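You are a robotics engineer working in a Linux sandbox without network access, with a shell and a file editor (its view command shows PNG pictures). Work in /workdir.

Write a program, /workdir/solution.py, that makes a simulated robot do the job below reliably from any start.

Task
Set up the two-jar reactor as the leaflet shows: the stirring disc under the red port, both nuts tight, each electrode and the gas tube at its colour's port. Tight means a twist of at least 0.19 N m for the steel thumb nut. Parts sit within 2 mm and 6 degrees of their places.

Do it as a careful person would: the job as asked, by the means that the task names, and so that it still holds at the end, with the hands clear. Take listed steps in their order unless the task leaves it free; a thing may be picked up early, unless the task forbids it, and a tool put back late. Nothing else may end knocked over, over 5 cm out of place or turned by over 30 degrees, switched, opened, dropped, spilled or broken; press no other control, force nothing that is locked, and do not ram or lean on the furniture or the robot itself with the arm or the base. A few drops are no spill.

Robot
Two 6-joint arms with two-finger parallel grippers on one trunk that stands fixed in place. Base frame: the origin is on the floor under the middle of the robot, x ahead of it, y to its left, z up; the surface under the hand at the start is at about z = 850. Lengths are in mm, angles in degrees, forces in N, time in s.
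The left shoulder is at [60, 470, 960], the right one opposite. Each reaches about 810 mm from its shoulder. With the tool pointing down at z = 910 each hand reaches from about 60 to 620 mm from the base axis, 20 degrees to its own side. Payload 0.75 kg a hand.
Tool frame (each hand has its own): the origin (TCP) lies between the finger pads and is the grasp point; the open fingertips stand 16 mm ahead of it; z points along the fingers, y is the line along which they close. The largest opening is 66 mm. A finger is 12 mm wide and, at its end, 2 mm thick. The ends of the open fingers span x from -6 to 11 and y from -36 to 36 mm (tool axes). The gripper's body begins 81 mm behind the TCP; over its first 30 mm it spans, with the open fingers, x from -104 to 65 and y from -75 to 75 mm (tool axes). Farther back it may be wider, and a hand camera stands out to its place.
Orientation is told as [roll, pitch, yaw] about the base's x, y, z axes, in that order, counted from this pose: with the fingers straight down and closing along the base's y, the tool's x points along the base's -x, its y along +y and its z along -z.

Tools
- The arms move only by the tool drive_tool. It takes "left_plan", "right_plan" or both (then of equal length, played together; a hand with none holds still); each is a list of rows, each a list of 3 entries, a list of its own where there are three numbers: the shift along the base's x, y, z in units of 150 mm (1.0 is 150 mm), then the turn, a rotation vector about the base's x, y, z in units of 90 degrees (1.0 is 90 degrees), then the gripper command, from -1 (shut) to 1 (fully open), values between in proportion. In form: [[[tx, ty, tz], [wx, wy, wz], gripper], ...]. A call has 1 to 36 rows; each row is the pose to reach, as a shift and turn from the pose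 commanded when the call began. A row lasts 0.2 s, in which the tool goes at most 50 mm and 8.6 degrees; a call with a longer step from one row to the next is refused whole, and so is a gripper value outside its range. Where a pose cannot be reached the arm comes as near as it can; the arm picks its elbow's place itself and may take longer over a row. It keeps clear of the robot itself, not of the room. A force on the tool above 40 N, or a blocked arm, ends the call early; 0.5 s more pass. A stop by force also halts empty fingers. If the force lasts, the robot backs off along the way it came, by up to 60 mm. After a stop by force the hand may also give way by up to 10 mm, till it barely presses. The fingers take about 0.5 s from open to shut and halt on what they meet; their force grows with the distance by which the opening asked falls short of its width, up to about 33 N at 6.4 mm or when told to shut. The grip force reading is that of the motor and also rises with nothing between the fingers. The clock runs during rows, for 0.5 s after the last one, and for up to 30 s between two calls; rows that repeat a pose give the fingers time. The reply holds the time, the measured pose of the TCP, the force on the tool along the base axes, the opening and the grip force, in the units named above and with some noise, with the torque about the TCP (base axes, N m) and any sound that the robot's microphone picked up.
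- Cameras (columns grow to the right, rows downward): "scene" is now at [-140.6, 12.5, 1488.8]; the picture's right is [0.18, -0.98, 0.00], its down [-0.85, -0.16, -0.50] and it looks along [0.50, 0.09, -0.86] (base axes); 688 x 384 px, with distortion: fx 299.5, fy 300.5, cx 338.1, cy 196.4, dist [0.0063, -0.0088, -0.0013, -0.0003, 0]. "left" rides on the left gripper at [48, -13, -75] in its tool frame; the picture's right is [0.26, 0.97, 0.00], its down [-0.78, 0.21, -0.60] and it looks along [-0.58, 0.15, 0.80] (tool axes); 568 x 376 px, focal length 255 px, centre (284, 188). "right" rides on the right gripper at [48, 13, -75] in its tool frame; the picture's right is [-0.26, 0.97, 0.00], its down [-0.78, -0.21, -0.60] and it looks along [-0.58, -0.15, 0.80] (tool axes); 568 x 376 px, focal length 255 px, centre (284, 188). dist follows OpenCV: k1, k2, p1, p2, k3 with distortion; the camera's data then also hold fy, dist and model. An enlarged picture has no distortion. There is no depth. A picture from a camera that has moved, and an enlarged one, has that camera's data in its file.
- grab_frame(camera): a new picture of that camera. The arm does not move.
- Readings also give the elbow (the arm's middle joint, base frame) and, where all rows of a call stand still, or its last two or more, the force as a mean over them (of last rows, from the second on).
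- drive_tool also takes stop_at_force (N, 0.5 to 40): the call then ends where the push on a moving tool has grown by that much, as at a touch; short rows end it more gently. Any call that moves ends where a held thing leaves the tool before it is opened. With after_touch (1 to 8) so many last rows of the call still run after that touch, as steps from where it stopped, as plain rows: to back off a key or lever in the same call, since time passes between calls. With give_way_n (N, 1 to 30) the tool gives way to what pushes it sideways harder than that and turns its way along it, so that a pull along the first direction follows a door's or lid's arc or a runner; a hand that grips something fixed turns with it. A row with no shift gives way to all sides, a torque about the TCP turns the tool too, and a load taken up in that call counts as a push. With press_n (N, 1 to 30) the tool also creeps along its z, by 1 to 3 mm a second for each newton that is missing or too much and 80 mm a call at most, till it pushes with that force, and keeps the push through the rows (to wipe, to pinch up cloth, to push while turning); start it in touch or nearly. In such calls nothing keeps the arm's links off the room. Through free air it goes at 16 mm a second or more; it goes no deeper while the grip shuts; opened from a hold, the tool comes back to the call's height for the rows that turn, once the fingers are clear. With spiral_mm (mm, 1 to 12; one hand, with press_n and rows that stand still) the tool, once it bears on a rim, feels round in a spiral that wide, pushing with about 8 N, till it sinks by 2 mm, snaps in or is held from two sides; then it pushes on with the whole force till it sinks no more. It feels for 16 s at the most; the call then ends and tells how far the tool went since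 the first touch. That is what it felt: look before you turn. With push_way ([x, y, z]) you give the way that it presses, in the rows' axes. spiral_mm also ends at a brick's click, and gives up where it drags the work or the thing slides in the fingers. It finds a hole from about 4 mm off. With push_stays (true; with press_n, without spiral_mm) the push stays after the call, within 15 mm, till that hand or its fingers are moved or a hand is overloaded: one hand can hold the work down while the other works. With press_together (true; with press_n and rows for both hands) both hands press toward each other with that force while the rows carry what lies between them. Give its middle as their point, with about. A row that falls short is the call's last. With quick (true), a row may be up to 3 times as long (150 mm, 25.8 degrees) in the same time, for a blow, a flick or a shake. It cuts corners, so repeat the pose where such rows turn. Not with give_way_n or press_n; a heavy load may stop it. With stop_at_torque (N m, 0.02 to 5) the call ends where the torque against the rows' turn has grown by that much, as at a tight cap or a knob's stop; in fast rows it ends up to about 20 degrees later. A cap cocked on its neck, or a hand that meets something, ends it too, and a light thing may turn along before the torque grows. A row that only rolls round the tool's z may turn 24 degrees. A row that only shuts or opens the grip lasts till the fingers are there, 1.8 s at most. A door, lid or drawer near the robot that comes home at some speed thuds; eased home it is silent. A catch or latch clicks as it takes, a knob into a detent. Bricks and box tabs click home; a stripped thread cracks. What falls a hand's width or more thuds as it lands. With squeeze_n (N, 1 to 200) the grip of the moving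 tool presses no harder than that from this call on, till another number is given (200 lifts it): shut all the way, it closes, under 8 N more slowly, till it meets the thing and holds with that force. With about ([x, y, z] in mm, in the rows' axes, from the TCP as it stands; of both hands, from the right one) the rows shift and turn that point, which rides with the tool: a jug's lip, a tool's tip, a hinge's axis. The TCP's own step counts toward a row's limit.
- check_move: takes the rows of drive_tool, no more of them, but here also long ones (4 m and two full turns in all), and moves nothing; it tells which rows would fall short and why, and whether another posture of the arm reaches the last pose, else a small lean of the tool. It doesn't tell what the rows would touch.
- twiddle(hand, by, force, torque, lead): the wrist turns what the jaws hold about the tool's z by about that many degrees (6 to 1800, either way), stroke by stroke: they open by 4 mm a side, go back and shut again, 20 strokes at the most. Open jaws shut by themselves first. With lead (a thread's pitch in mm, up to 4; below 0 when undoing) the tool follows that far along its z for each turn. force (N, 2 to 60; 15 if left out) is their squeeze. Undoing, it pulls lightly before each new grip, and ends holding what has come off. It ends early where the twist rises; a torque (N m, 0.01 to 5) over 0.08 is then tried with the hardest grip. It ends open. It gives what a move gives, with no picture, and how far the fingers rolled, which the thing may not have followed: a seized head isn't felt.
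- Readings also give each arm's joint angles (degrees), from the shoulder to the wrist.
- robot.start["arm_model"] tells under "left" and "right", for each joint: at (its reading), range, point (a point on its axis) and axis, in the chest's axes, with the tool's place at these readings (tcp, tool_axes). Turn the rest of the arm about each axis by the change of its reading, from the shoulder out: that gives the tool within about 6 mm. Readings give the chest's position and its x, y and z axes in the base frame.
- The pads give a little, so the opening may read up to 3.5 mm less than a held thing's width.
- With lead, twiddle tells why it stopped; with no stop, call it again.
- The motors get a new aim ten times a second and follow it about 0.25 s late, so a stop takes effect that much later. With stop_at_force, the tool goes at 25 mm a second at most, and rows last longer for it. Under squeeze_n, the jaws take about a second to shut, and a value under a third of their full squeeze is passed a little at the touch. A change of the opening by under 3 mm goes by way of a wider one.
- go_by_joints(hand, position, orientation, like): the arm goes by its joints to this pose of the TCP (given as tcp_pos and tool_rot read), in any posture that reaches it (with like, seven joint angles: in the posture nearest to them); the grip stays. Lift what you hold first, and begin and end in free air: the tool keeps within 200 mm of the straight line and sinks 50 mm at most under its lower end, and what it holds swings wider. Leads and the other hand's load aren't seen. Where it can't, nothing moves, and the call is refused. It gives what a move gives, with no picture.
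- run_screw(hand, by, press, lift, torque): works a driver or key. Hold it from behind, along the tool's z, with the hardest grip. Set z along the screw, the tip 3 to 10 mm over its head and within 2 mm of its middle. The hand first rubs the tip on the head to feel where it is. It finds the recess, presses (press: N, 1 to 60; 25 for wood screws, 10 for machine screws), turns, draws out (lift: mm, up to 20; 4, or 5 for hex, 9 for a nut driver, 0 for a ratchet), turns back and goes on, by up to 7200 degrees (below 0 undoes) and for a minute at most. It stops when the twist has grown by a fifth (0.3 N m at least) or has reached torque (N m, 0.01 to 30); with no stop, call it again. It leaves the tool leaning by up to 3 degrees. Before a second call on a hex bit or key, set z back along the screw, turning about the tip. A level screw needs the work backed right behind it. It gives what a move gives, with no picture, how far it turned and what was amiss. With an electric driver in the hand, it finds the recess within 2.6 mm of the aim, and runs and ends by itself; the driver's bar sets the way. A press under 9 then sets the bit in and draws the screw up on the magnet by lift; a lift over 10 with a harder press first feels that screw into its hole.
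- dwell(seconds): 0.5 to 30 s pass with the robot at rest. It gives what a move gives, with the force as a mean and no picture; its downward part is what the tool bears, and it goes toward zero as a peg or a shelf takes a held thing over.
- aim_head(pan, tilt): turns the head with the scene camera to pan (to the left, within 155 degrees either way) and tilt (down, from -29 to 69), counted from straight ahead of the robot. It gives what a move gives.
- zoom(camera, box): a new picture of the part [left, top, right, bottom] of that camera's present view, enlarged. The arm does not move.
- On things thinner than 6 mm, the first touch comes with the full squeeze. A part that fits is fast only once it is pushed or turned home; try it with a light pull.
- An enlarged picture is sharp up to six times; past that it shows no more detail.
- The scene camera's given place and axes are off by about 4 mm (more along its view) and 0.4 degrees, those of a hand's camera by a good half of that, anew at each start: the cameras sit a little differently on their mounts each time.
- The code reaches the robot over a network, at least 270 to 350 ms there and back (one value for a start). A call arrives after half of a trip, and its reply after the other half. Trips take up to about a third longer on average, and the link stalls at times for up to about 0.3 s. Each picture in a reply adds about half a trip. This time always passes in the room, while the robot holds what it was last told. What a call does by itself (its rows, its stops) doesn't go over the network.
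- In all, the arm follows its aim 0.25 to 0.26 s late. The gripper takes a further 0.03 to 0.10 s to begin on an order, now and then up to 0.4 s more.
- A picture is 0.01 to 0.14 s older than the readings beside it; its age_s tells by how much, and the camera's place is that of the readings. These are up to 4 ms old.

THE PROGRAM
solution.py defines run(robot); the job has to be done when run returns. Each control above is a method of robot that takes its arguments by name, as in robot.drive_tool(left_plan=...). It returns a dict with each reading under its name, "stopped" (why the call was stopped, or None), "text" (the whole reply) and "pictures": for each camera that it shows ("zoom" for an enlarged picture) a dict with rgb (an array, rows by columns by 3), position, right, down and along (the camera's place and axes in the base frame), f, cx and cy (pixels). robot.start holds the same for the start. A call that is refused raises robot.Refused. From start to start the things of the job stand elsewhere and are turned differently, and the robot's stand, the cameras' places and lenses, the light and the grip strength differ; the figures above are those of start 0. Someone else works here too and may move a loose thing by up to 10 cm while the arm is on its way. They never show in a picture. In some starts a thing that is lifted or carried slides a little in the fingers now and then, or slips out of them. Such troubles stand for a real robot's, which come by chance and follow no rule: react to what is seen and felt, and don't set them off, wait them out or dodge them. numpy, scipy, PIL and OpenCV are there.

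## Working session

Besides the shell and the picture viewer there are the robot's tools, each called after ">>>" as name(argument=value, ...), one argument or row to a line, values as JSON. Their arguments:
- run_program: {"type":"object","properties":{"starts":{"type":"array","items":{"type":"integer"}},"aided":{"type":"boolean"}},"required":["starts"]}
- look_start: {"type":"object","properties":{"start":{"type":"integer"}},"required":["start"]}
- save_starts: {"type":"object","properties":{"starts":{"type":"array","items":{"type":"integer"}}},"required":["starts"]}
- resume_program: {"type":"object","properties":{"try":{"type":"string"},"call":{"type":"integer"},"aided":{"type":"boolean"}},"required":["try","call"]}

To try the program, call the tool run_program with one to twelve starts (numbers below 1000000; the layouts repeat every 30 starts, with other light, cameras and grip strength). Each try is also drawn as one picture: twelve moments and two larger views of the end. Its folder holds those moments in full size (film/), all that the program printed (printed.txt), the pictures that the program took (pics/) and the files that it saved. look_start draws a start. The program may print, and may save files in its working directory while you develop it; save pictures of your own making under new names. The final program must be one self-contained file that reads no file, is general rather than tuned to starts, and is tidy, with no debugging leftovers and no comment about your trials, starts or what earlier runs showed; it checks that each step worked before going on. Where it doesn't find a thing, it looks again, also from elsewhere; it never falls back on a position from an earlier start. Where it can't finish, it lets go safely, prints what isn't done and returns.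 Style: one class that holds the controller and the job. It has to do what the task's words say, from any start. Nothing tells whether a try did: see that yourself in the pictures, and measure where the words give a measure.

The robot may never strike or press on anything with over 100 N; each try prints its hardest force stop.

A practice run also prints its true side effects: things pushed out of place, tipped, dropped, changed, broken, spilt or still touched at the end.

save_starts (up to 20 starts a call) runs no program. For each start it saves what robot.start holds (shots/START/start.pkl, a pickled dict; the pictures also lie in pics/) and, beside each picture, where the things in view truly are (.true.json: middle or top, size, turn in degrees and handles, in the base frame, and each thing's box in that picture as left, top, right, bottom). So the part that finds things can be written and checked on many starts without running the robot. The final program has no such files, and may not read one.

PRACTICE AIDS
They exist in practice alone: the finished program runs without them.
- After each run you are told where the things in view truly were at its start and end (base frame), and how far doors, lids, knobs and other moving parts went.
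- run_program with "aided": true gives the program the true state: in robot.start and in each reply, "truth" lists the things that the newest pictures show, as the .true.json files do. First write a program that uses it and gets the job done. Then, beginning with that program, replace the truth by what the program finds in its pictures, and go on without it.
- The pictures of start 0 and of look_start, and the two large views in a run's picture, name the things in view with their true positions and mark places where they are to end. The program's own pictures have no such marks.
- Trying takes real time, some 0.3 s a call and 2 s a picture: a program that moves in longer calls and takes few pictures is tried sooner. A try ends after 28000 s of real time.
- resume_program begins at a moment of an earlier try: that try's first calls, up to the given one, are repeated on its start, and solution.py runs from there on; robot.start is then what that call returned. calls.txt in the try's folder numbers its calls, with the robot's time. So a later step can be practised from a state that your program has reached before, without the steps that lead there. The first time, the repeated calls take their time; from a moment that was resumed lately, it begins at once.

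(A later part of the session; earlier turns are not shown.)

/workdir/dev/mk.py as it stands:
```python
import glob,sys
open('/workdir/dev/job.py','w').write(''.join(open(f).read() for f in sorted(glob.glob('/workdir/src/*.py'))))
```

```bash
cd /workdir; sed -n 1,380p src/e_handling.py
```

```text
    # ------------------------------------------------------------ planning

    def easiest(self, arm, tools, lift, costs, points, terrain):
        """The least cost of these tool poses, with the way up from them, and its index."""
        options = [(np.inf, 0)]
        for k in np.argsort(costs)[:3]:
            if costs[k] < min(options)[0]:
                room = self.climbing_room(arm, lift @ tools[k], points, terrain)[0]
                if room >= 0:
                    options.append((costs[k] + np.interp(room, [0, 1.5, 9], [90, 35, 0]), k))
        return min(options)

    def plan(self, thing, steps, terrain=None, tight=False):
        """The easiest way to take a thing and to lower it into the seat of one of the steps."""
        name, depth = thing.name, steps[0].depth
        terrain = terrain or self.terrain(thing)
        count = {'lid': 1, 'bridge': 2}.get(name, 24)
        turns = compass(72 if tight else count)
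        seats = np.concatenate([step.seat @ compass(count) for step in steps])
        extras = np.repeat([step.cost for step in steps], count)
        extras = extras + self.unrest * self.dice.random(len(extras))
        low = shift(z=depth + 5 if name == 'disc' and depth else 0)
        lift, hover = shift(z=rise(thing)), shift(z=depth + HOVER)
        opening = min(GRIPS[name].width + (7 if tight else 10), WIDEST)
        best = Record(cost=np.inf)
        for hold in holds(name, tight):
            picks, places = thing.pose @ turns @ hold.pose, self.stand.pose @ seats @ hold.pose
            points = np.r_[hand_points(opening)[0], carry(inv(hold.pose), skin(thing.solids, 8))]
            for arm in self.arms:
                cost = hold.cost + 4 * max(hold.tilt - steps[0].tilt, 0)
                if cost + extras.min() >= best.cost:
                    continue
                costs = (self.posture_cost(arm, picks, opening, terrain, tight)
                         + self.strain(arm, lift @ picks) / 2)
                costs[cost + extras.min() + costs >= best.cost] = np.inf
                taking, i = self.easiest(arm, picks, lift, costs, points, terrain)
                if taking == np.inf:
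                    continue
                costs = (self.posture_cost(arm, low @ places, opening - 4, terrain)
                         + self.strain(arm, hover @ places) + extras)
                giving, j = self.easiest(arm, places, hover, costs, points, terrain)
                if cost + taking + giving < best.cost:
                    best = Record(arm=arm, thing=thing, cost=cost + taking + giving, hold=hold,
                                  turn=turns[i], seat=seats[j], depth=depth, opening=opening)
        return best

    def scene_at(self, step):
        """The things as they will stand when a step comes."""
        before = self.todo[:[s is step for s in self.todo].index(True)]
        gone = {s.name for s in before} - {step.name}
        return ([self.stand, *self.placed] + [b for b in self.loose if b.name not in gone]
                + [part(s.name, self.stand.pose @ s.seat) for s in before])

    def stopovers(self, thing):
        """Lists of places where a thing may be set down on its way: upright, or still lying."""
        name, back = thing.name, inv(self.stand.pose)
        if name == 'lid':
            return [[place(name, back @ shift(LID_CLEAR_X, thing.pose[Y, 3]), 0)]]
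        if name == 'bridge':
            return []
        if name in PORTS:
            port = self.stand.pose @ LID_SEAT @ shift(*PORTS['blue'], LID_TOP)
            taken = np.array([middle(b)[:2] for b in self.loose + self.placed if b.name in PORTS])
            return [[place(name, back @ hole @ shift(z=-SHAFTS[name]), SHAFTS[name])
                     for hole in holes if norm(taken - hole[:2, 3], axis=1).min() > 15]
                    for holes in ([port], [shift(*at, RACK_TOP) for at in RACK_SLOTS])]
        rests = [np.eye(4)[None]]
        if lean(thing.pose) > 45 and LOOKS[name].lying:
            rests.append(resting_poses(name, True)[[7, 9, 11]])
        terrain, points = self.terrain(thing), skin(thing.solids, 8)
        return [[place(name, back @ pose, 0) for at in SPARE_SPOTS for pose in shift(*at) @ poses
                 if clearance(terrain, carry(pose, points), -1).min() > 8] for poses in rests]

    def detour(self, thing, step):
        """The easiest way to a place from which the thing is easily taken for its step."""
        now, later = self.terrain(thing), self.terrain(thing, self.scene_at(step))
        ways = [Record(cost=np.inf)]
        for spots in self.stopovers(thing):
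            for spot in spots:
                there = part(thing.name, self.stand.pose @ spot.seat)
                spot.cost = self.plan(there, [step], later).cost
            spots = sorted(spots, key=lambda spot: spot.cost)[:8]
            if spots and spots[0].cost < 2 * AWKWARD:
                ways.append(self.plan(thing, spots, now))
                if ways[-1].cost < spots[0].cost + AWKWARD:
                    break
                if thing.name in SMALL_PARTS:
                    ways.append(self.plan(thing, spots, now, True))
        return min(ways, key=lambda way: way.cost)

    # ------------------------------------------------------------ picking

    def examine(self, arm, thing, like):
        """Looks at a thing from close by and corrects its pose."""
        arm.opening = WIDEST
        long = thing.name in LONG_PARTS
        for distance, doubt in ((70, 3), (120, 6)):
            self.travel(arm, self.vantage(arm, top_of(thing), distance + 40 * long, like))
            self.look(arm)
            if self.recognise(arm, thing, doubt + 3 * long).good:
                return
        self.forget(thing)
        raise Trouble('the %s is not where it was' % thing.name)

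    def take(self, way):
        """Grips a thing and lifts it free."""
        arm, thing, g = way.arm, way.thing, GRIPS[way.thing.name]
        self.trace('plan', thing.name, arm.name, way.hold.tilt, way.cost, thing.pose, way.seat, way.hold.sway)
        on_thing = way.turn @ way.hold.pose
        for _ in range(2):
            self.examine(arm, thing, thing.pose @ on_thing)
            over = overhang(thing, thing.pose @ on_thing) + 5
            arm.opening = way.opening
            self.travel(arm, shift(z=over + 8) @ thing.pose @ on_thing)
            seen = self.recognise(arm, thing, 1.5)
            if seen.count <= 25 or seen.score > .6 * LOOKS[thing.name].match:
                break
        goal = thing.pose @ on_thing
        self.settle(arm, shift(z=over) @ goal, 1.5, 4)
        self.glide(arm, shift(z=3) @ goal, 8, rest=CREEP_ROWS)
        self.settle(arm, goal, 1.2, 1)
        self.grip(arm, 0)
        self.trace('grip', gap(self.tool(arm), goal), arm.width)
        if not fits(thing.name, arm.width):
            self.grip(arm, way.opening)
            self.glide(arm, shift(z=over + 10) @ goal)
            self.forget(thing)
            raise Trouble('the fingers missed the ' + thing.name)
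        held = inv(self.tool(arm)) @ thing.pose @ way.turn
        held[Y, 3] -= point(held, z=g.floor + g.depth)[Y]
        arm.held, arm.sway = part(thing.name, held), abs(way.hold.sway)
        arm.source = thing.pose @ way.turn, rise(thing) - 10 if stands_in_hole(thing) else 0
        self.loose = without(self.loose, thing)
        self.glide(arm, shift(z=rise(thing)) @ self.tool(arm), 8)
        self.check_hold(arm)
        self.checkpoint()

    def hook(self, spots, tilts, pull, terrain):
        """The arm and the pose in which its shut fingertips best reach one of the spots to pull.

        The tool leans toward where it pulls, or the fingertips would dig in.
        """
        yaws, tilts = (a.ravel() * DEG for a in np.meshgrid(range(-70, 71, 10), tilts))
        turns = (spin(Z, np.arctan2(-pull[Y], -pull[X]) + yaws) @ spin(Y, -tilts) @ DOWN
                 @ shift(1 - FINGER_EDGE, 0, -FINGER_TIP))
        options = []
        for arm in self.arms:
            for tools in shift(*np.transpose(spots))[:, None] @ turns:
                costs = (self.posture_cost(arm, tools, 0, terrain) + 5 * (abs(yaws) + tilts)
                         + self.posture_cost(arm, shift(*pull) @ tools, 0, terrain))
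                options.append(Record(arm=arm, tool=tools[costs.argmin()], cost=costs.min()))
        return min(options, key=lambda option: option.cost)

    def drag(self, arm, tool, pull, pressing=False):
        """Sets the shut fingertips down and pulls; tells how far they went."""
        arm.opening = 0
        self.travel(arm, shift(z=12) @ tool)
        self.settle(arm, shift(z=2) @ tool, 1, 2)
        options = dict(press_n=4, push_way=self.downward(arm)) if pressing else {}
        self.send(arm, [arm.read] * 5, **options)
        tool = self.tool(arm)
        stopped = self.glide(arm, shift(*pull) @ tool, 4, rest=2, **options)
        drawn = gap(self.tool(arm), tool)[:3]
        self.trace('dragged', gap(self.tool(arm), tool), arm.force, stopped)
        if not (stopped or pressing):
            self.glide(arm, shift(*drawn - pull) @ self.tool(arm), 4)
        self.glide(arm, shift(z=20) @ self.tool(arm), 8)
        return drawn

    def pull_out(self):
        """Draws the lid away from the rack, with the shut fingertips hooked in its ports.

        An end that overhangs the mat would tip under them, so it is first towed in by the other.
        """
        for lid in [b for b in self.loose if b.name == 'lid' and b.pose[Z, 3] < 10] * 6:
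            ports = carry(lid.pose, np.array([[*at, LID_TOP] for at in PORTS.values()]))
            ports = [min(end, key=lambda port: port[X]) for end in (ports[:2], ports[2:])]
            other, port = sorted(ports, key=lambda port: port[X])
            pull = np.array([max(LID_CLEAR_X - 16 - port[X], -45), 0, 0])
            if pull[X] > -8:
                return
            over, outward = past_mat(port)
            if over > -6:
                other, port, pull = port, other, -min(over + 20, 45) * outward
                pull[X] += np.clip(LID_CLEAR_X - 16 - port[X], -20, 0)
            way = self.hook([port], range(25, 46, 5), pull, self.terrain(lid))
            self.trace('pull', way.arm.name, way.tool, way.cost, pull)
            if way.cost == np.inf:
                if clearance(self.terrain(things=[self.board]), extent(lid), -20).min() < 0:
                    raise Trouble('the lid lies under the rack')
                return
            before = lid.pose
            self.examine(way.arm, lid, way.tool)
            other, port = carry(lid.pose @ inv(before), np.array([other, port]))
            tool = lid.pose @ inv(before) @ way.tool
            drawn = self.drag(way.arm, tool, pull, True)
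            swing = np.cross(unit(port - other), drawn)[Z] / LID_TRAIL
            lid.pose = motion(np.r_[drawn[:2], 0, 0, 0, swing], port) @ lid.pose
            self.examine(way.arm, lid, tool)

    def draw_board(self):
        """Draws the rack's end of the board a little nearer, away from what lies close by it."""
        between = (np.array(RACK_SLOTS[1:]) + RACK_SLOTS[:-1]) / 2
        way = self.hook([(x + 26, y, RACK_TOP - 17) for x, y in between], (0, 5, 10, 15),
                        unit(BOARD_PULL), self.terrain())
        self.trace('pull', way.arm.name, way.tool, way.cost, BOARD_PULL)
        self.board_drawn = True
        if way.cost < np.inf:
            way.arm.opening = WIDEST
            self.travel(way.arm, self.vantage(way.arm, point(way.tool), 90, way.tool))
            self.look(way.arm)
            self.drag(way.arm, way.tool, BOARD_PULL)
            self.follow_board()

    # ------------------------------------------------------------ placing

    def measure_held(self, arm):
        """Corrects the pose of the held part in the hand, where it may have slid.

        The flat disc's outline tells little of a slight tilt, so only a large one counts for it.
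        A bushing's short head may also be wedged askew between the pads.
        """
        view = self.picture(arm, carry(self.tool(arm), extent(arm.held)), 5)
        tool = self.tool(arm)
        thing, = moved([arm.held], tool)
        pivot = point(tool, PAD_MIDDLE, 0, 10)
        give = .03 if thing.name == 'disc' else 1
        askew = max(arm.sway, 16 * (thing.name == 'bushing'))
        tries = []
        for slide, turn, sway in ((1.5, 3 * give, arm.sway), (5, 10 * give, askew), (4, 25, askew)):
            cov = spread((slide, .4 + sway / 20, slide), (give + sway / 2, turn, .7))
            tries.append(search([view], [thing], pivot, turned_spread(cov, tool), self.things()))
            found = tries[np.argmax([t.score / 1.15 ** k for k, t in enumerate(tries)])]
            if len(tries) > 1 and found.score > .5:
                break
        thing.pose = motion(found.step, pivot) @ thing.pose
        self.trace('held', view, [thing], *tries)
        if found.score < .3:
            raise Trouble('the %s is not seen in the hand' % thing.name)
        arm.held.pose = inv(tool) @ thing.pose

    def peek(self, arm, over, marks):
        """A tool pose near over, and turned like it, from which the marks show past the part."""
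        offsets = np.r_[grid((-90, 91), (-90, 91), 15), grid((-90, 91), (-90, 91), 15, 25)]
        view = view_of(self.robot.start['pictures'][arm.name], over @ arm.mount)
        spots = (marks - offsets[:, None]).reshape(-1, 3)
        covers = [body('fingers', finger_covers(arm.width), over), *moved([arm.held], over)]
        shown = in_frame(view, project(view, spots), 15) & ~hidden(covers, view.pose[:3, 3], spots)
        tools = shift(*offsets.T) @ over
        room = clearance(self.terrain(), carry(tools, extent(arm.held)), 8).min(1)
        costs = (self.posture_cost(arm, tools, arm.width, self.terrain()) + 100 * (room < 9)
                 + norm(offsets, axis=1) / 6 - 40 * shown.reshape(len(offsets), -1).mean(1))
        return tools[costs.argmin()] if np.isfinite(costs.min()) else over

    def find_seat(self, arm, seat, marks):
        """The seat as this hand sees it, and a close view of it; follows the stand if it slid."""
        hosts = [self.stand] + [b for b in self.placed if b.name in ('lid', 'bushing')]
        others = self.things(*hosts) + (moved([arm.held], self.tool(arm)) if arm.held else [])
        centre = marks.mean(0)
        wide, close = self.look(arm), self.picture(arm, marks, 22)
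        for slide, turn, least, match in ((2.5, 1, 30, .4), (14, 5, 200, .5)):
            cov = spread((slide, slide, .4), (.15, .15, turn))
            found = search([wide, close], hosts, centre, cov, others)
            self.trace('host', close, moved(hosts, motion(found.step, centre)), found)
            if found.count > least and found.score > match:
                break
        else:
            return seat, close
        slide = motion(found.step * [1, 1, 0, 0, 0, 1], centre)
        if norm(found.step[:2]) + 100 * abs(found.step[5]) > 1.5:
            for thing in [self.stand, *self.placed]:
                thing.pose = slide @ thing.pose
        return shift(z=found.step[Z]) @ slide @ seat, close

    def line_up(self, arm, seat, depth):
        """Brings the held part over its seat; gives the seat as this hand sees it."""
        marks = carry(shift(z=depth) @ seat, mouth_marks(arm.held.name))
        hover = shift(z=depth + HOVER)
        self.travel(arm, self.peek(arm, hover @ seat @ inv(arm.held.pose), marks), 30)
        self.measure_held(arm)
        if (abs(point(inv(self.stand.pose) @ seat)[:2]) < STAND[0].b[:2]).all():
            seat = self.find_seat(arm, seat, marks)[0]
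        else:
            self.look(arm)
        self.travel(arm, hover @ seat @ inv(arm.held.pose), 20)
        return seat

    def downward(self, arm):
        """The true way down, in the axes of the readings."""
        lower = self.reading_for(arm, shift(z=-5) @ self.tool(arm))
        return unit(lower[:3, 3] - arm.read[:3, 3]).tolist()

    def miss(self, arm, seat):
        """How far the held part is from its seat."""
        return gap(self.tool(arm) @ arm.held.pose, seat)

    def sink(self, arm, seat, drop):
        """Lowers the held part by drop and steers it toward the axis of its seat."""
        step = self.miss(arm, seat) * [-.8, -.8, 0, 0, 0, -.8] - [0, 0, drop, 0, 0, 0]
        tool = self.tool(arm)
        return self.glide(arm, motion(step, (tool @ arm.held.pose)[:3, 3]) @ tool, 4, eager=0)

    def insert(self, arm, seat, mouths):
        """Lowers the held part into its seat, slowly at the heights where it enters an opening.

        Where it bears on a rim, it is lifted, measured anew and set down a little to one side.
        """
        self.settle(arm, shift(z=mouths[0] + 9) @ seat @ inv(arm.held.pose), 1.2, 3)
        self.check_hold(arm)
        heading = np.arctan2(*self.tool(arm)[1::-1, X])
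        for peck in PECKS:
            aim = shift(*point(spin(Z, heading), *peck)) @ seat
            height, slack, free = self.miss(arm, seat)[Z], 0., max(arm.force[Z], 0)
            for _ in range(40):
                mouth = max([m for m in mouths if m - 2.5 < height], default=-9)
                drop = np.clip(min(height - mouth - 6, height + 1), 2.2, 12)
                if self.sink(arm, aim, drop):
                    self.check_hold(arm)
                    raise Trouble('the %s was stopped on its way in' % arm.held.name)
                before, height = height, self.miss(arm, seat)[Z]
                slack = slack + drop - (before - height) if before - height < .5 * drop else 0
                self.trace('down', self.miss(arm, aim), slack, arm.force)
                at_rim = min(abs(height - np.array(mouths))) < 2.5
                most = 4 if height < 1.5 else 6 if height < 3 or at_rim else 13
                if height < -1.5 or slack > most or arm.force[Z] - free > HARDEST_PUSH:
                    break
            if arm.held.name == 'jar' and 3 < height < mouths[0] + 2:
                self.send(arm, [arm.read] * 2, press_n=4, spiral_mm=3, push_way=self.downward(arm))
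                height, slack = self.miss(arm, seat)[Z] - 1, 0
                self.trace('spiral', self.miss(arm, aim), self.reply['stopped'])
            tips = carry(inv(seat) @ self.tool(arm), fingertips(arm.width))[:, Z].min()
            on_tips = tips < mouths[0] + 2 and arm.held.name not in ON_STUDS
            self.drive(arm, [np.array([0, 0, max(slack - 1, 0), 0, 0, 0])])
            if arm.held.name == 'bushing' and height < mouths[0] / 2:
                self.measure_held(arm)
                height = self.miss(arm, seat)[Z]
                self.trace('again', self.miss(arm, seat), on_tips)
            if height < 3 or (on_tips and height < mouths[0] / 2):
                return
            self.settle(arm, shift(z=height + 8) @ aim @ inv(arm.held.pose), 3, 2.5)
            self.trace('stall', height)
            if on_tips:
                raise Trouble('the %s has slid too deep into the fingers' % arm.held.name)
            self.measure_held(arm)
        raise Trouble('the %s does not go in' % arm.held.name)

    def drop_in(self, arm, seat, depth):
        """Lowers the disc into the jar as far as the fingers fit, and lets it go level."""
        fingers = carry(inv(arm.held.pose), hand_points(GRIPS['disc'].width + 2.5)[0])
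        dip = fingers[norm(fingers[:, :2], axis=1) > JAR_BORE - 1.5, Z].min() - 1
        goal = shift(z=depth - dip) @ seat @ inv(arm.held.pose)
        self.settle(arm, shift(z=dip) @ goal, 1, 3)
        self.check_hold(arm)
        self.glide(arm, shift(z=4) @ goal, 6, rest=CREEP_ROWS)
        self.settle(arm, goal, .7, 1.5)
        self.trace('over', self.miss(arm, seat), arm.force, dip)
        self.release(arm, 2.5, dip + 12)

    def release(self, arm, play=8, clear=12):
        """Opens the fingers and lifts them off the part."""
        thing, = moved([arm.held], self.tool(arm))
        self.grip(arm, GRIPS[thing.name].width + play)
        arm.held = None
        self.glide(arm, shift(z=overhang(thing, self.tool(arm)) + clear) @ self.tool(arm), 8)

    def set_down(self, arm, seat, depth):
        """Puts the held part into a seat of that depth, or on the ground, and gives that part."""
        name = arm.held.name
        seat = self.line_up(arm, seat, depth)
        if name == 'disc' and depth:
            self.drop_in(arm, seat, depth)
        elif depth:
            shelf = [RACK_SHELF] if depth > RACK_SHELF and seat[Z, 3] < 20 else []
            self.insert(arm, seat, [depth, SECOND_MOUTH.get(name, depth), *shelf])
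            self.release(arm)
        else:
            self.glide(arm, shift(z=3) @ seat @ inv(arm.held.pose), 5, rest=CREEP_ROWS)
            self.settle(arm, shift(z=-.8) @ seat @ inv(arm.held.pose), 2, 1.2)
            self.release(arm)
```

```bash
cd /workdir; sed -n 380,730p src/e_handling.py
```

```text
            self.release(arm)
        self.loose.append(part(name, seat))
        return self.loose[-1]

    def rock(self, arm, seat):
        """Tips the held jar to four sides in free air, so that a disc on its edge falls over.

        The last of them is the side that will lie under the red port.
        """
        x, y, _ = point(inv(seat), *PORTS['red'])
        sides = spin(Z, np.arctan2(y, x) + np.array([90, -90, 180, 0]) * DEG)
        tips = np.r_[[np.eye(4)], sides @ spin(Y, 42 * DEG) @ inv(sides)]
        places = shift(*grid((-150, 51), (-250, 251), 50, 150).T)[:, None] @ compass(12)
        tools = places.reshape(-1, 1, 4, 4) @ tips @ inv(arm.held.pose)
        costs = self.posture_cost(arm, tools.reshape(-1, 4, 4), WIDEST, self.terrain())
        upright, *tipped = tools[np.minimum(costs, 1e4).reshape(-1, len(tips)).sum(1).argmin()]
        self.travel(arm, upright)
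        for tool in tipped:
            self.travel(arm, tool)
            self.travel(arm, upright)

    def shift_to(self, way, rocked=False):
        self.take(way)
        if rocked:
            self.rock(way.arm, way.seat)
        return self.set_down(way.arm, self.stand.pose @ way.seat, way.depth)

    def nearer_arm(self, pose):
        return min(self.arms, key=lambda arm: norm(arm.base[:2, 3] - pose[:2, 3]))

    def sighting(self, arm, thing, like):
        """Looks at a part that should sit in the reactor; gives the fit if it shows about there.

        From one side a disc on its edge may look like a flat one, so it has to pass in two views.
        """
        arm.opening = WIDEST
        disc = thing.name == 'disc'
        cov = spread((8, 8, .6), 1) if disc else spread((1.3, 1.3, 2.5), (2, 2, .5))
        on_stand, passed = inv(self.stand.pose) @ thing.pose, 0
        for distance, turn in ((70, 0), (70, 80), (120, -40), (120, 20)):
            thing.pose = self.stand.pose @ on_stand
            distance += 40 * (disc or thing.name in LONG_PARTS)
            self.travel(arm, self.vantage(arm, top_of(thing), distance, spin(Z, turn * DEG) @ like))
            seat, view = self.find_seat(arm, thing.pose, extent(thing))
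            found = search([view], [part(thing.name, seat)], point(seat), cov, self.things(thing))
            found.pose = motion(found.step, point(seat)) @ seat
            self.trace('sits_' + thing.name, view, [part(thing.name, found.pose)], found)
            flat = found.score * found.count > FLAT_MATCH
            passed += flat if disc else confirms(thing.name, found)
            if passed == (2 if disc else 1):
                return found
        return None

    # ------------------------------------------------------------ the nuts

    def nut_grip(self, arm, nut):
        """The most upright tool pose that the arm reaches on a nut that is down on the lid."""
        spot = nut.pose[:2, 3]
        outward = np.arctan2(*(spot - arm.base[:2, 3])[::-1])
        for tilt in np.arange(0, 30) * DEG:
            tool = (shift(*spot, POST_TOP + LID_TOP + 8.5) @ spin(Z, outward) @ spin(Y, -tilt)
                    @ DOWN @ shift(z=3.5 - FINGER_TIP))
            over = shift(z=21) @ tool
            if min(self.rough_joints(arm, over)[2], self.joints_for(arm, over)[2]) > 25 * DEG:
                break
        return tool

    def nut_height(self, arm, nut):
        """Looks at a nut on its stud, corrects its place and tells how high it is over the lid."""
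        seen = self.sighting(arm, nut, self.nut_grip(arm, nut))
        if not seen:
            self.forget(nut)
            raise Trouble('the nut is not seen on its stud')
        nut.pose = shift(*seen.pose[:2, 3], nut.pose[Z, 3])
        return np.clip(seen.pose[Z, 3] - POST_TOP - LID_TOP, 0, NUT_DROP)

    def reset_aim(self, arm):
        """Commands the present pose outright, so that the commanded pose is known exactly."""
        pose = arm.read
        turn = Rotation.from_matrix(pose[:3, :3] @ DOWN[:3, :3].T).as_euler('xyz', degrees=True)
        with suppress(self.robot.Refused):
            self.note(self.robot.go_by_joints(
                hand=arm.name, position=list(pose[:3, 3] + arm.shoulder), orientation=list(turn),
                like=self.reply[arm.name + '_joint angles']))
            arm.aim = pose

    def roll(self, arm, angle, pace, **options):
        """Turns the last joint alone to an angle, by pace a row; tells why it was stopped."""
        turn = angle - inverse(arm.read)[5]
        turns = np.linspace(0, turn, min(2 + int(abs(turn) / pace), 36))
        return self.drive(arm, np.outer(turns, np.r_[0, 0, 0, arm.aim[:3, Z]]), **options)

    def close_on_nut(self, arm, tool, opening):
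        """Grips a nut on its stud."""
        self.settle(arm, tool, 1, 1.3)
        self.grip(arm, opening)
        self.trace('gripped', gap(self.tool(arm), tool), arm.width, arm.force)
        if arm.width < GRIPS['nut'].width - 3:
            raise Trouble('the fingers missed the nut on its stud')

    def leave_nut(self, arm):
        """Opens the fingers and lifts them straight up."""
        self.grip(arm, NUT_OPENING)
        self.glide(arm, shift(z=17) @ self.tool(arm), 8)

    def run_down(self, arm, nut):
        """Turns a nut down its stud with a light grip, stroke by stroke, till it resists.

        The hand bears down a little, so that it can't lift the nut off before the thread takes.
        """
        height = self.nut_height(arm, nut)
        tool = self.nut_grip(arm, nut)
        rest = self.joints_for(arm, tool)[5]
        swing = min(1.6 * np.arcsin(6 / max(lean(tool @ DOWN), 6)), 140 * DEG)
        arm.opening = NUT_OPENING
        self.travel(arm, shift(z=height + 16) @ tool)
        self.reset_aim(arm)
        self.trace('screw', arm.name, lean(tool @ DOWN), height)
        self.checkpoint()
        for _ in range(int((height + 4) / PITCH * np.pi / swing) + 2):
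            self.grip(arm, NUT_OPENING)
            self.glide(arm, shift(z=height + 7) @ tool @ spin(Z, inverse(arm.read)[5] - rest), 8)
            self.roll(arm, -swing, 23 * DEG)
            start = shift(z=height) @ tool @ spin(Z, -swing - rest)
            self.trace('back', gap(self.tool(arm), start), arm.twist)
            self.close_on_nut(arm, start, GRIPS['nut'].width - 4.5)
            self.glide(arm, shift(z=-1) @ self.tool(arm))
            stopped = self.roll(arm, swing, (18 if height > 1.5 else 8) * DEG, stop_at_torque=.15)
            height = max(height - PITCH * (inverse(arm.read)[5] + swing) / (2 * np.pi), 0)
            nut.pose[Z, 3] = POST_TOP + LID_TOP + height
            self.trace('turned', (inverse(arm.read)[5] + swing) / DEG, height, gap(self.tool(arm), tool)[:3], arm.twist, arm.force, (stopped or '')[-90:-50])
            if stopped:
                break
        self.leave_nut(arm)

    def tighten(self, arm, nut):
        """Turns a nut by small steps with the full grip; gives the most twist that it bore.

        A weak grip slips on the knurl, so it is taken anew, each time nearer to the pads' edge.
        """
        height = self.nut_height(arm, nut)
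        borne = 0
        for inset in (1.5, 0, -2):
            tool = shift(z=height / 2 - 1.5) @ self.nut_grip(arm, nut) @ shift(-inset)
            arm.opening = NUT_OPENING
            self.travel(arm, shift(z=15) @ tool)
            self.close_on_nut(arm, tool, 0)
            step = 2 * DEG * np.r_[-inset * arm.read[:3, Y], arm.read[:3, Z]]
            last = 0
            for _ in range(25):
                stopped = self.drive(arm, [step] * 2)
                borne, last = max(borne, (last + arm.twist) / 2), arm.twist
                self.trace('tight', inverse(arm.read)[5] / DEG, arm.twist, gap(self.tool(arm), tool)[:3], stopped)
                if stopped or borne > WANTED_TWIST or not fits('nut', arm.width):
                    break
            self.leave_nut(arm)
            if borne > LEAST_TWIST or borne < LEAST_TWIST / 2:
                break
        return borne

    def screw_on(self, nut):
        """Runs a nut that sits on its stud down to the lid and tightens it."""
        arm = self.nearer_arm(nut.pose)
        self.run_down(arm, nut)
        twist = self.tighten(arm, nut)
        if twist < LEAST_TWIST:
            raise Trouble('the nut does not get tight')
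        nut.pose[Z, 3] = POST_TOP + LID_TOP
        if self.nut_height(arm, nut) > 2.5:
            raise Trouble('the nut is not seen down on the lid')
        print('A nut is tightened with %.2f N m.' % twist)

    # ------------------------------------------------------------ the job

    def make_room(self):
        """Moves the small parts that the growing reactor would shut in."""
        self.look_for(SMALL_PARTS)
        for thing in [b for b in self.loose if b.name in SMALL_PARTS]:
            steps = [s for s in self.todo if s.name == thing.name]
            cost = min(self.plan(thing, [step], self.terrain(thing, self.scene_at(step))).cost
                       for step in steps)
            if cost > AWKWARD:
                way = self.detour(thing, steps[-1])
                by_rack = thing.pose[X, 3] > 50 and thing.pose[Y, 3] < -100
                if min(cost, way.cost) > 2 * AWKWARD and by_rack and not self.board_drawn:
                    self.draw_board()
                    return self.make_room()
                if way.cost + 10 < cost:
                    self.shift_to(way)

    def check_seated(self, arm, thing):
        """Makes sure by a picture that a part sits where it was put."""
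        seen = self.sighting(arm, thing, self.tool(arm))
        if not seen:
            self.forget(thing)
            raise Trouble('the %s is not seen in its place' % thing.name)
        aside = abs(seen.step[:2]).max() * (thing.name != 'disc')
        if max(aside, seen.step[Z]) > 2.5 or norm(seen.step[3:5]) > 5 * DEG:
            thing.pose = seen.pose
            raise Trouble('the %s does not sit right' % thing.name)

    def count_in(self, step, thing, seat):
        """Counts a part to the reactor."""
        step.part = part(thing.name, self.stand.pose @ seat)
        self.loose = without(self.loose, thing)
        self.placed.append(step.part)

    def fell_in(self, step):
        """Whether a part that was lost near its seat is seen to sit there."""
        thing, wish = part(step.name, self.stand.pose @ step.seat), self.wish
        if not self.missing(step.name) or norm(thing.pose[:2, 3] - self.lost_at) > 40:
            return False
        self.loose.append(thing)
        try:
            self.check_seated(self.nearer_arm(thing.pose), thing)
        except Trouble:
            self.wish = wish
            return False
        self.count_in(step, thing, step.seat)
        return True

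    def put_in(self, step):
        """Fetches a part, by way of a better place if it lies awkwardly, and seats it."""
        at_hand = step.name in SMALL_PARTS and any(b.name == step.name for b in self.loose)
        self.look_for([step.name], 4 if at_hand else 24)
        things = [b for b in self.loose if b.name == step.name]
        if not things:
            raise Trouble('a %s is not found' % step.name)
        self.pull_out()
        seat = point(self.stand.pose @ step.seat)
        things = [b for b in things
                  if norm(point(b.pose) - seat) < 20 or b.pose[Z, 3] > POST_TOP] or things
        way = min((self.plan(thing, [step]) for thing in things), key=lambda way: way.cost)
        if step.name == 'disc' and lean(way.thing.pose) > 5:
            way.cost += 2 * AWKWARD
        if way.cost > AWKWARD:
            other = min((self.detour(thing, step) for thing in things), key=lambda way: way.cost)
            if other.cost + 10 < way.cost:
                way = self.plan(self.shift_to(other), [step])
        if way.cost == np.inf:
            raise Trouble('there is no way to take the ' + step.name)
        thing = self.shift_to(way, step.rocked)
        if step.name != 'disc':
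            self.check_seated(way.arm, thing)
        self.count_in(step, thing, way.seat)

    def rock_first(self, disc):
        """Puts a step before the others, in which the disc's jar is rocked and seated again."""
        jar = min((b for b in self.placed if b.name == 'jar'),
                  key=lambda jar: norm(point(jar.pose) - point(disc.pose)))
        self.placed = without(self.placed, jar)
        self.loose.append(jar)
        self.todo.insert(0, place('jar', inv(self.stand.pose) @ jar.pose, WELL_TOP - FLOOR))
        self.todo[0].rocked = True
        self.rockings += 1

    def do_step(self):
        """Does the next step of the leaflet, or what is left of it."""
        step = self.todo[0]
        if not any(b is step.part for b in self.placed) and not self.fell_in(step):
            self.put_in(step)
        if step.name == 'nut':
            self.screw_on(step.part)
        if step.name == 'disc':
            arm = self.nearer_arm(step.part.pose)
            if not self.sighting(arm, step.part, DOWN):
                if self.rockings < ROCKINGS:
                    return self.rock_first(step.part)
                print('The disc was let go inside its jar, but is not seen to lie flat.')
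        self.step_done()
        self.todo.pop(0)

    def let_go(self):
        """Empties the hands: what they hold goes back to where it was taken from."""
        for arm in self.arms:
            if arm.held:
                self.grip(arm, 0)
                if fits(arm.held.name, arm.width):
                    with suppress(Trouble, self.robot.Refused):
                        self.set_down(arm, *arm.source)
            if arm.held:
                if fits(arm.held.name, arm.width):
                    with suppress(Trouble, self.robot.Refused):
                        self.lay_down(arm)
                self.forget(*moved([arm.held], self.tool(arm)))
                self.release(arm)

    def lay_down(self, arm):
        """Lowers the held part to a free spot far from the table's edge, however it is held."""
        thing, = moved([arm.held], self.tool(arm))
        foot = np.r_[middle(thing)[:2], extent(thing)[:, Z].min()]
        spots = np.array([(x, y, 1) for x, y in SPARE_SPOTS if x >= 0])
        tools = shift(*(spots - foot).T) @ self.tool(arm)
        room = clearance(self.terrain(), carry(tools, extent(arm.held))).min(1)
        costs = self.posture_cost(arm, tools, arm.width, self.terrain()) - 5 * room
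        self.travel(arm, shift(z=10) @ tools[costs.argmin()], 20)
        self.look(arm)
        self.settle(arm, shift(z=-1) @ tools[costs.argmin()], 3, 1.2)

    def persist(self, action, *arguments):
        """Does something, and after a mishap again, each time a little differently."""
        for attempt in range(ATTEMPTS):
            self.unrest = 5 * attempt
            try:
                return action(*arguments)
            except (Trouble, self.robot.Refused) as trouble:
                print('Mishap: %s.' % trouble)
                self.trace('trouble', trouble)
                self.let_go()
                with suppress(Trouble, self.robot.Refused):
                    self.follow_board()
        raise Trouble('%d attempts have failed' % ATTEMPTS)

    def survey(self):
        """Finds the board, calibrates the arms and finds the parts."""
        self.find_stand()
        for arm in self.arms:
            self.persist(self.calibrate, arm)
        self.persist(self.look_for, LOOKS)
        self.unknown = []

    def work(self):
        """Does the steps of the leaflet in their order."""
        try:
            self.survey()
            with suppress(Trouble):
                self.persist(self.pull_out)
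                self.persist(self.make_room)
            while self.todo:
                self.persist(self.do_step)
            print('All steps of the leaflet are done.')
        except (Trouble, self.robot.Refused) as trouble:
            print('Stopped: %s.' % trouble)
            print('Not done:', ', '.join(step.name for step in self.todo))
        for arm in self.arms:
            with suppress(Trouble, self.robot.Refused):
                self.park(arm)

    def trace(self, *items):
        pass

    def checkpoint(self):
        pass

    def step_done(self):
        pass


def run(robot):
    Reactor(robot).work()
```

```bash
cd /workdir; cat src/b_things.py; cd dev; python3 mk.py; python3 fin.py; cp final.py final_041.py; wc final.py
```

```text
# ---------------------------------------------------------------- the things of the job

MAT_HEIGHT = 856.
TABLE = -6.
WALL_Y, BACK_ROW_X = 630., 345.
MAT = block((-87.5, -390, TABLE), (127.7, 390, 0), 12)
HOLDER_HOLES = [(102, y) for y in (-50, 0, 50)]
HOLDER_TOP, RACK_TOP = 12., 77.2
BOARD = [MAT, block((88, -70, 0), (116, 70, HOLDER_TOP), 3),
         *[ring(5.8, HOLDER_TOP, *at) for at in HOLDER_HOLES],
         block((19.7, -386, 70), (110, -144, RACK_TOP), 1)]
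RACK_SHADE = [wedge([[1, 0, 0, 110], [-1, 0, 0, -21], [0, 1, 0, -144], [0, -1, 0, 386],
                     [0, 0, 1, 70], [0, 0, -1, 0]])]
LEAFLET = [block((-1, -131, 0), (1, 291, 315))]
LEAFLET_POSE = shift(135) @ spin(Y, 32 * DEG)

WELL_Y, POST_Y, FLOOR, WELL_TOP, POST_TOP, STUD_TOP = 52., 98., 14., 26., 92., 113.4
STAND = [block((-37.4, -109.8, 2), (37.4, 109.8, FLOOR - .8), 1)] + [
    solid for s in (-1, 1) for solid in (
        tube(33.85, FLOOR - .6, WELL_TOP - .3, 28.8, y=s * WELL_Y),
        tube(5, FLOOR - .6, 87.3, y=s * POST_Y), tube(10.9, 87.3, POST_TOP, y=s * POST_Y),
        tube(2.7, POST_TOP, STUD_TOP - .7, y=s * POST_Y))]

PORTS = {'red': (-14, 59), 'green': (14, 59), 'yellow': (-14, -59), 'blue': (14, -59)}
ELECTRODES = ('green', 'red', 'yellow')
SHAFTS = {'green': 72, 'red': 72, 'blue': 70, 'yellow': 72}
LEG_Y, LID_TOP = 39., 10.
LID = [block((-28, -110, 0), (28, 110, LID_TOP), 7)]
LID += [ring(r, LID_TOP, 0, s * y) for s in (-1, 1) for r, y in ((3.5, POST_Y), (4.5, LEG_Y))]
LID += [ring(r, LID_TOP, *at) for at in PORTS.values() for r in (5.7, 11.4)]
LID_FACE = grid((-26, 27), (-108, 109), 2, LID_TOP)

ELECTRODE = [tube(3, 0, 72), tube(7, 72, 90), tube(1, 90, 102)]
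BRIDGE = [rod((0, -26, 113), (0, 26, 113), 4)] + [
    solid for s in (-1, 1) for solid in (
        tube(4, 0, 62, y=s * LEG_Y), tube(7, 62, 68, y=s * LEG_Y),
        rod((0, s * LEG_Y, 68), (0, s * LEG_Y, 100), 4))]
JAR_BORE = 25.
SHAPES = {
    'jar': [tube(28, .5, 70), ring(JAR_BORE, 70)],
    'disc': [tube(9.9, 3.8, 6.3)],
    'collar': [rod((0, 0, 0), (0, 0, 7.2), 24.5), tube(29, 7.2, 15, 21)],
    'lid': LID,
    'nut': [rod((0, 0, 0), (0, 0, 4.5), 6), tube(12.65, 4.5, 13), ring(3.3, 13)],
    'bushing': [tube(5.45, .6, 9.4), tube(8, 9.4, 17.4), rod((0, 0, 17.4), (0, 0, 18), 7.5),
                ring(7.5, 18), ring(3.25, 18)],
    'red': ELECTRODE, 'green': ELECTRODE, 'yellow': ELECTRODE,
    'blue': [tube(3, 0, 61), tube(5.2, 61, 70), tube(8, 70, 90), tube(2, 90, 104)],
    'bridge': BRIDGE,
}

# How each part is gripped: its width there, how low on it the fingertips may reach, how far
# behind the tips its middle lies, and how far the tool may lean from the part's axis.
GRIPS = {name: Record(width=w, floor=f, depth=d, lean=l) for names, (w, f, d, l) in {
    ('jar',): (57, 44, 14, 50), ('disc',): (20, 5.5, 2.5, 50), ('collar',): (58, 8, 4, 50),
    ('lid',): (56, 1.5, 5, 40), ('nut',): (26, 3.5, 5.5, 65), ('bushing',): (16, 10.2, 5, 90),
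    ('red', 'green', 'yellow'): (14, 74, 8, 70), ('blue',): (16, 73, 8, 70),
    ('bridge',): (8, 105, 8, 70)}.items() for name in names}
LONG_PARTS, SMALL_PARTS, ON_STUDS = ('lid', 'bridge'), ('nut', 'bushing'), ('lid', 'nut')


def looks(mark, hint, match, colour=None, reach=3, lying=None, expected=.42):
    """How a part is known: a point of it that has to show within reach of a colour, the shares of
    its outline that have to lie on edges from afar, from near and where it is expected, and how
    high that point is when the part lies on its side.
    """
    return Record(mark=np.array(mark, float), hint=hint, match=match, colour=colour, reach=reach,
                  lying=lying, expected=expected)


LOOKS = {
    'lid': looks((*PORTS['red'], LID_TOP), .4, .6, 'red', 8),
    **{colour: looks((0, 0, 84), .05, .45, colour, lying=7) for colour in PORTS},
    'bridge': looks((0, 0, 113), .05, .4, 'straw', lying=5, expected=.4),
    'collar': looks((0, 0, 15), .3, .5, 'orange', 25),
    'jar': looks((0, 0, 35), .25, .45, lying=28),
    'nut': looks((0, 0, 13), .45, .65, lying=12.7, expected=.36),
    'disc': looks((0, 0, 7), .45, .52, 'white'),
    'bushing': looks((0, 0, 12), .25, .62, 'black', 4, lying=8, expected=.55),
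}

# Ranges of hue, saturation and value.
COLOURS = {
    'red': [((170, 110, 40), (180, 255, 255)), ((0, 110, 40), (6, 255, 255))],
    'orange': [((4, 130, 60), (17, 255, 255))], 'yellow': [((16, 130, 60), (32, 255, 255))],
    'straw': [((16, 50, 60), (34, 190, 255))], 'green': [((55, 90, 30), (90, 255, 255))],
    'blue': [((104, 130, 40), (122, 255, 255))], 'white': [((0, 0, 90), (180, 70, 255))],
    'black': [((0, 0, 0), (180, 255, 75))],
}
RACK_SLOTS = [(95, y) for y in (-175, -235, -295, -355)]
SLOTS = {**{colour: [(*at, 7 if colour == 'blue' else 5) for at in RACK_SLOTS] for colour in PORTS},
         'bridge': [(37, -265, 15)], 'bushing': [(*at, 3) for at in HOLDER_HOLES]}
LOOK_ALIKES = {'nut': ('disc', 'bushing'), 'disc': ('nut',)}

HOVER = 14.                                 # height of a held part over the opening it goes into
HARDEST_PUSH = 10.                          # N, on a part that is being seated
SECOND_MOUTH = {'jar': 8., 'blue': 9.}      # heights over the seat at which a part may catch again
RACK_SHELF = 29.5                           # the same in the rack
LID_CLEAR_X = -64.                          # where the lid is clear of the rack
LID_TRAIL = 135.                            # pulled by a port, it turns about a point that far off
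BOARD_PULL = np.array([-51., 0, 0])         # the hand's way that draws the rack some 30 mm
AWKWARD = 25.                               # cost of a grasp above which a better one is sought
FLAT_MATCH = 33                             # outline points that a flat disc shows in its jar
ATTEMPTS, ROCKINGS = 5, 3
NUT_DROP, NUT_OPENING, PITCH = 6.3, 44., 1.

# Twists as read, in N m: they leave a margin over 0.19 for the wrist's friction and for noise.
LEAST_TWIST, WANTED_TWIST = .245, .28

# The offsets at which a part is set down, one after the other, till it finds its opening.
PECKS = [(0, 0)] * 2 + [*point(compass(6)[[0, 3, 1, 5, 2, 4]], 1.4)[:, :2],
                        *point(compass(8)[[0, 1, 7, 4, 2, 6, 3, 5]], 2.7)[:, :2]]

# Places on the mat at which a part may be set down, if they are free.
SPARE_SPOTS = [(-64, y) for y in range(-120, 121, 40)] + [
    (x, y) for x in (-60, 0, 60) for y in (180, 250, 320)]


def place(name, seat, depth, tilt=90):
    """A step of the leaflet: a part, its pose on the stand, how far it sinks into it, and the
    tool's tilt up to which the hand's camera sees enough of the part.
    """
    return Record(name=name, seat=seat, depth=depth, tilt=tilt, cost=0, rocked=False, part=None)


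LID_SEAT = shift(z=POST_TOP)
STEPS = [
    *[place('jar', shift(0, s * WELL_Y, FLOOR), WELL_TOP - FLOOR) for s in (-1, 1)],
    place('disc', shift(0, WELL_Y, FLOOR + 4), 66),
    *[place('collar', shift(0, s * WELL_Y, POST_TOP - 15), 7) for s in (-1, 1)],
    place('lid', LID_SEAT, STUD_TOP - POST_TOP),
    *[place('nut', LID_SEAT @ shift(0, s * POST_Y, LID_TOP + NUT_DROP),
            STUD_TOP - POST_TOP - LID_TOP - NUT_DROP) for s in (1, -1)],
    *[place('bushing', LID_SEAT @ shift(*PORTS[colour], LID_TOP - 9), 9) for colour in ELECTRODES],
    *[place(colour, LID_SEAT @ shift(*PORTS[colour], LID_TOP + 9 * (colour != 'blue') - depth),
            depth, 30 if colour in ELECTRODES else 90) for colour, depth in SHAFTS.items()],
    place('bridge', LID_SEAT @ shift(z=LID_TOP - 62), 62)]


def mouth_marks(name):
    """Points round the openings that a part goes into, from the middle between them."""
    apart = {'lid': POST_Y, 'bridge': LEG_Y}.get(name, 0)
    radius = 29 if name in ('jar', 'disc', 'collar') else 9
    circle = point(compass(8), radius)
    return np.r_[circle + [0, apart, 0], circle - [0, apart, 0]]


def part(name, pose):
    return body(name, SHAPES[name], pose)


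def extent(thing):
    """Points on a thing, in the work frame."""
    return carry(thing.pose, skin(thing.solids, 8))


def middle(thing):
    points = extent(thing)
    return (points.min(0) + points.max(0)) / 2


def top_of(thing):
    """A point in the middle of a thing, a little under its top."""
    return np.r_[middle(thing)[:2], extent(thing)[:, Z].max() - 8]


def stands_in_hole(thing):
    return thing.name in (*PORTS, 'bridge') and lean(thing.pose) < 45


def rise(thing):
    """How far a thing has to be lifted to be free of what it stands in."""
    foot = thing.pose[Z, 3]
    rim = RACK_TOP if foot < 20 else POST_TOP + LID_TOP + 9
    return rim + 10 - foot if stands_in_hole(thing) else 30


def overhang(thing, tool):
    """How far the tool has to rise for its fingertips to be level with the thing's top."""
    tips = carry(tool, hand_points(GRIPS[thing.name].width)[0])[:, Z].min()
    return max(extent(thing)[:, Z].max() - tips, 0)


def fits(name, opening):
    """Whether fingers that were told to shut and read this opening hold such a part."""
    return GRIPS[name].width - 5 < opening < GRIPS[name].width + 2.5


def grasp(name, floor, tilt, sway):
    """The tool's pose on a part, with the fingertips down to floor: the line along which they
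    close slopes by sway, and the tool leans about that line by tilt.
    """
    depth = min(GRIPS[name].depth, 4.5) if abs(tilt) > 58 * DEG else GRIPS[name].depth
    height = floor + depth * np.cos(tilt) + 4.9 * abs(np.sin(tilt))
    across = spin(Z, np.pi / 2 * (name in LONG_PARTS))
    return (shift(z=height) @ across @ spin(X, sway) @ spin(Y, -tilt) @ DOWN
            @ shift(-1 if name == 'nut' else -PAD_MIDDLE, 0, depth - FINGER_TIP))


def holds(name, tight):
    """The grasps on a part, the most upright first; in a tight spot, by its very top and aslant."""
    g, top = GRIPS[name], skin(SHAPES[name], 8)[:, Z].max()
    options = []
    for sway in range(-24, 25, 4) if tight else (0,):
        floor = top - 4.3 - g.width / 2 * abs(np.sin(sway * DEG)) if tight else g.floor
        options += [Record(pose=turn @ grasp(name, floor, tilt * DEG, sway * DEG), tilt=tilt,
                           sway=sway, cost=(tilt / 15) ** 2 + abs(sway) / 2 + 5 * tight)
                    for tilt in range(-g.lean, g.lean + 1, 5)
                    for turn in compass(2 if name == 'lid' else 1)]
    return sorted(options, key=lambda hold: hold.cost)


# ---------------------------------------------------------------- room to move

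CELL, CORNER, CELLS = 1.5, np.array([-450., -780.]), (600, 1040)
MARGINS = np.array([0, 1.5, 3, 4.5, 6, 9, 12, 15, 21])


def cells_of(points):
    """The height map's cells under points, counted row by row."""
    row, column = (np.clip((points[..., k] - CORNER[k]) / CELL, 0, CELLS[k] - 1).astype(int)
                   for k in (X, Y))
    return row * CELLS[Y] + column


def bare_table():
    """The height map of the table, closed off at the wall and at the gear that stands behind."""
    x, y = (CORNER[k] + CELL * np.indices(CELLS)[k] for k in (X, Y))
    return np.where((y > WALL_Y) | (x > BACK_ROW_X), 600, TABLE).astype(np.float32)


def piled(heights, bodies):
    """A height map with the bodies added."""
    heights = heights.copy()
    for b in bodies:
        points = carry(b.pose, skin(b.solids, 1.2))
        np.maximum.at(heights.ravel(), cells_of(points), points[:, Z].astype(np.float32))
    return heights


def widened(heights):
    """The height map grown sideways by each of the margins."""
    layers = [heights]
    for count, step in enumerate(np.diff(MARGINS / CELL).round().astype(int)):
        form = cv2.MORPH_RECT if count == 1 else cv2.MORPH_ELLIPSE
        layers.append(cv2.dilate(layers[-1], cv2.getStructuringElement(form, (2 * step + 1,) * 2)))
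    return [layer.ravel() for layer in layers]


def clearance(terrain, points, below=0.):
    """How far each point, lowered by below, is from the terrain sideways; -1 inside it."""
    cells, heights = cells_of(points), points[..., Z] - below
    near = terrain[-1][cells] >= heights
    cells, heights = cells[near], heights[near]
    room = np.full(near.shape, MARGINS[-1])
    room[near] = np.r_[-1, MARGINS][sum(layer[cells] < heights for layer in terrain)]
    return room
used once ['run', '__init__']
unused in tool {'self'}
unused in rough_joints {'self'}
unused in check_hold {'self'}
unused in climb {'self'}
unused in find_fingers {'self'}
2197 lines
  2197  12919 104161 final.py
```

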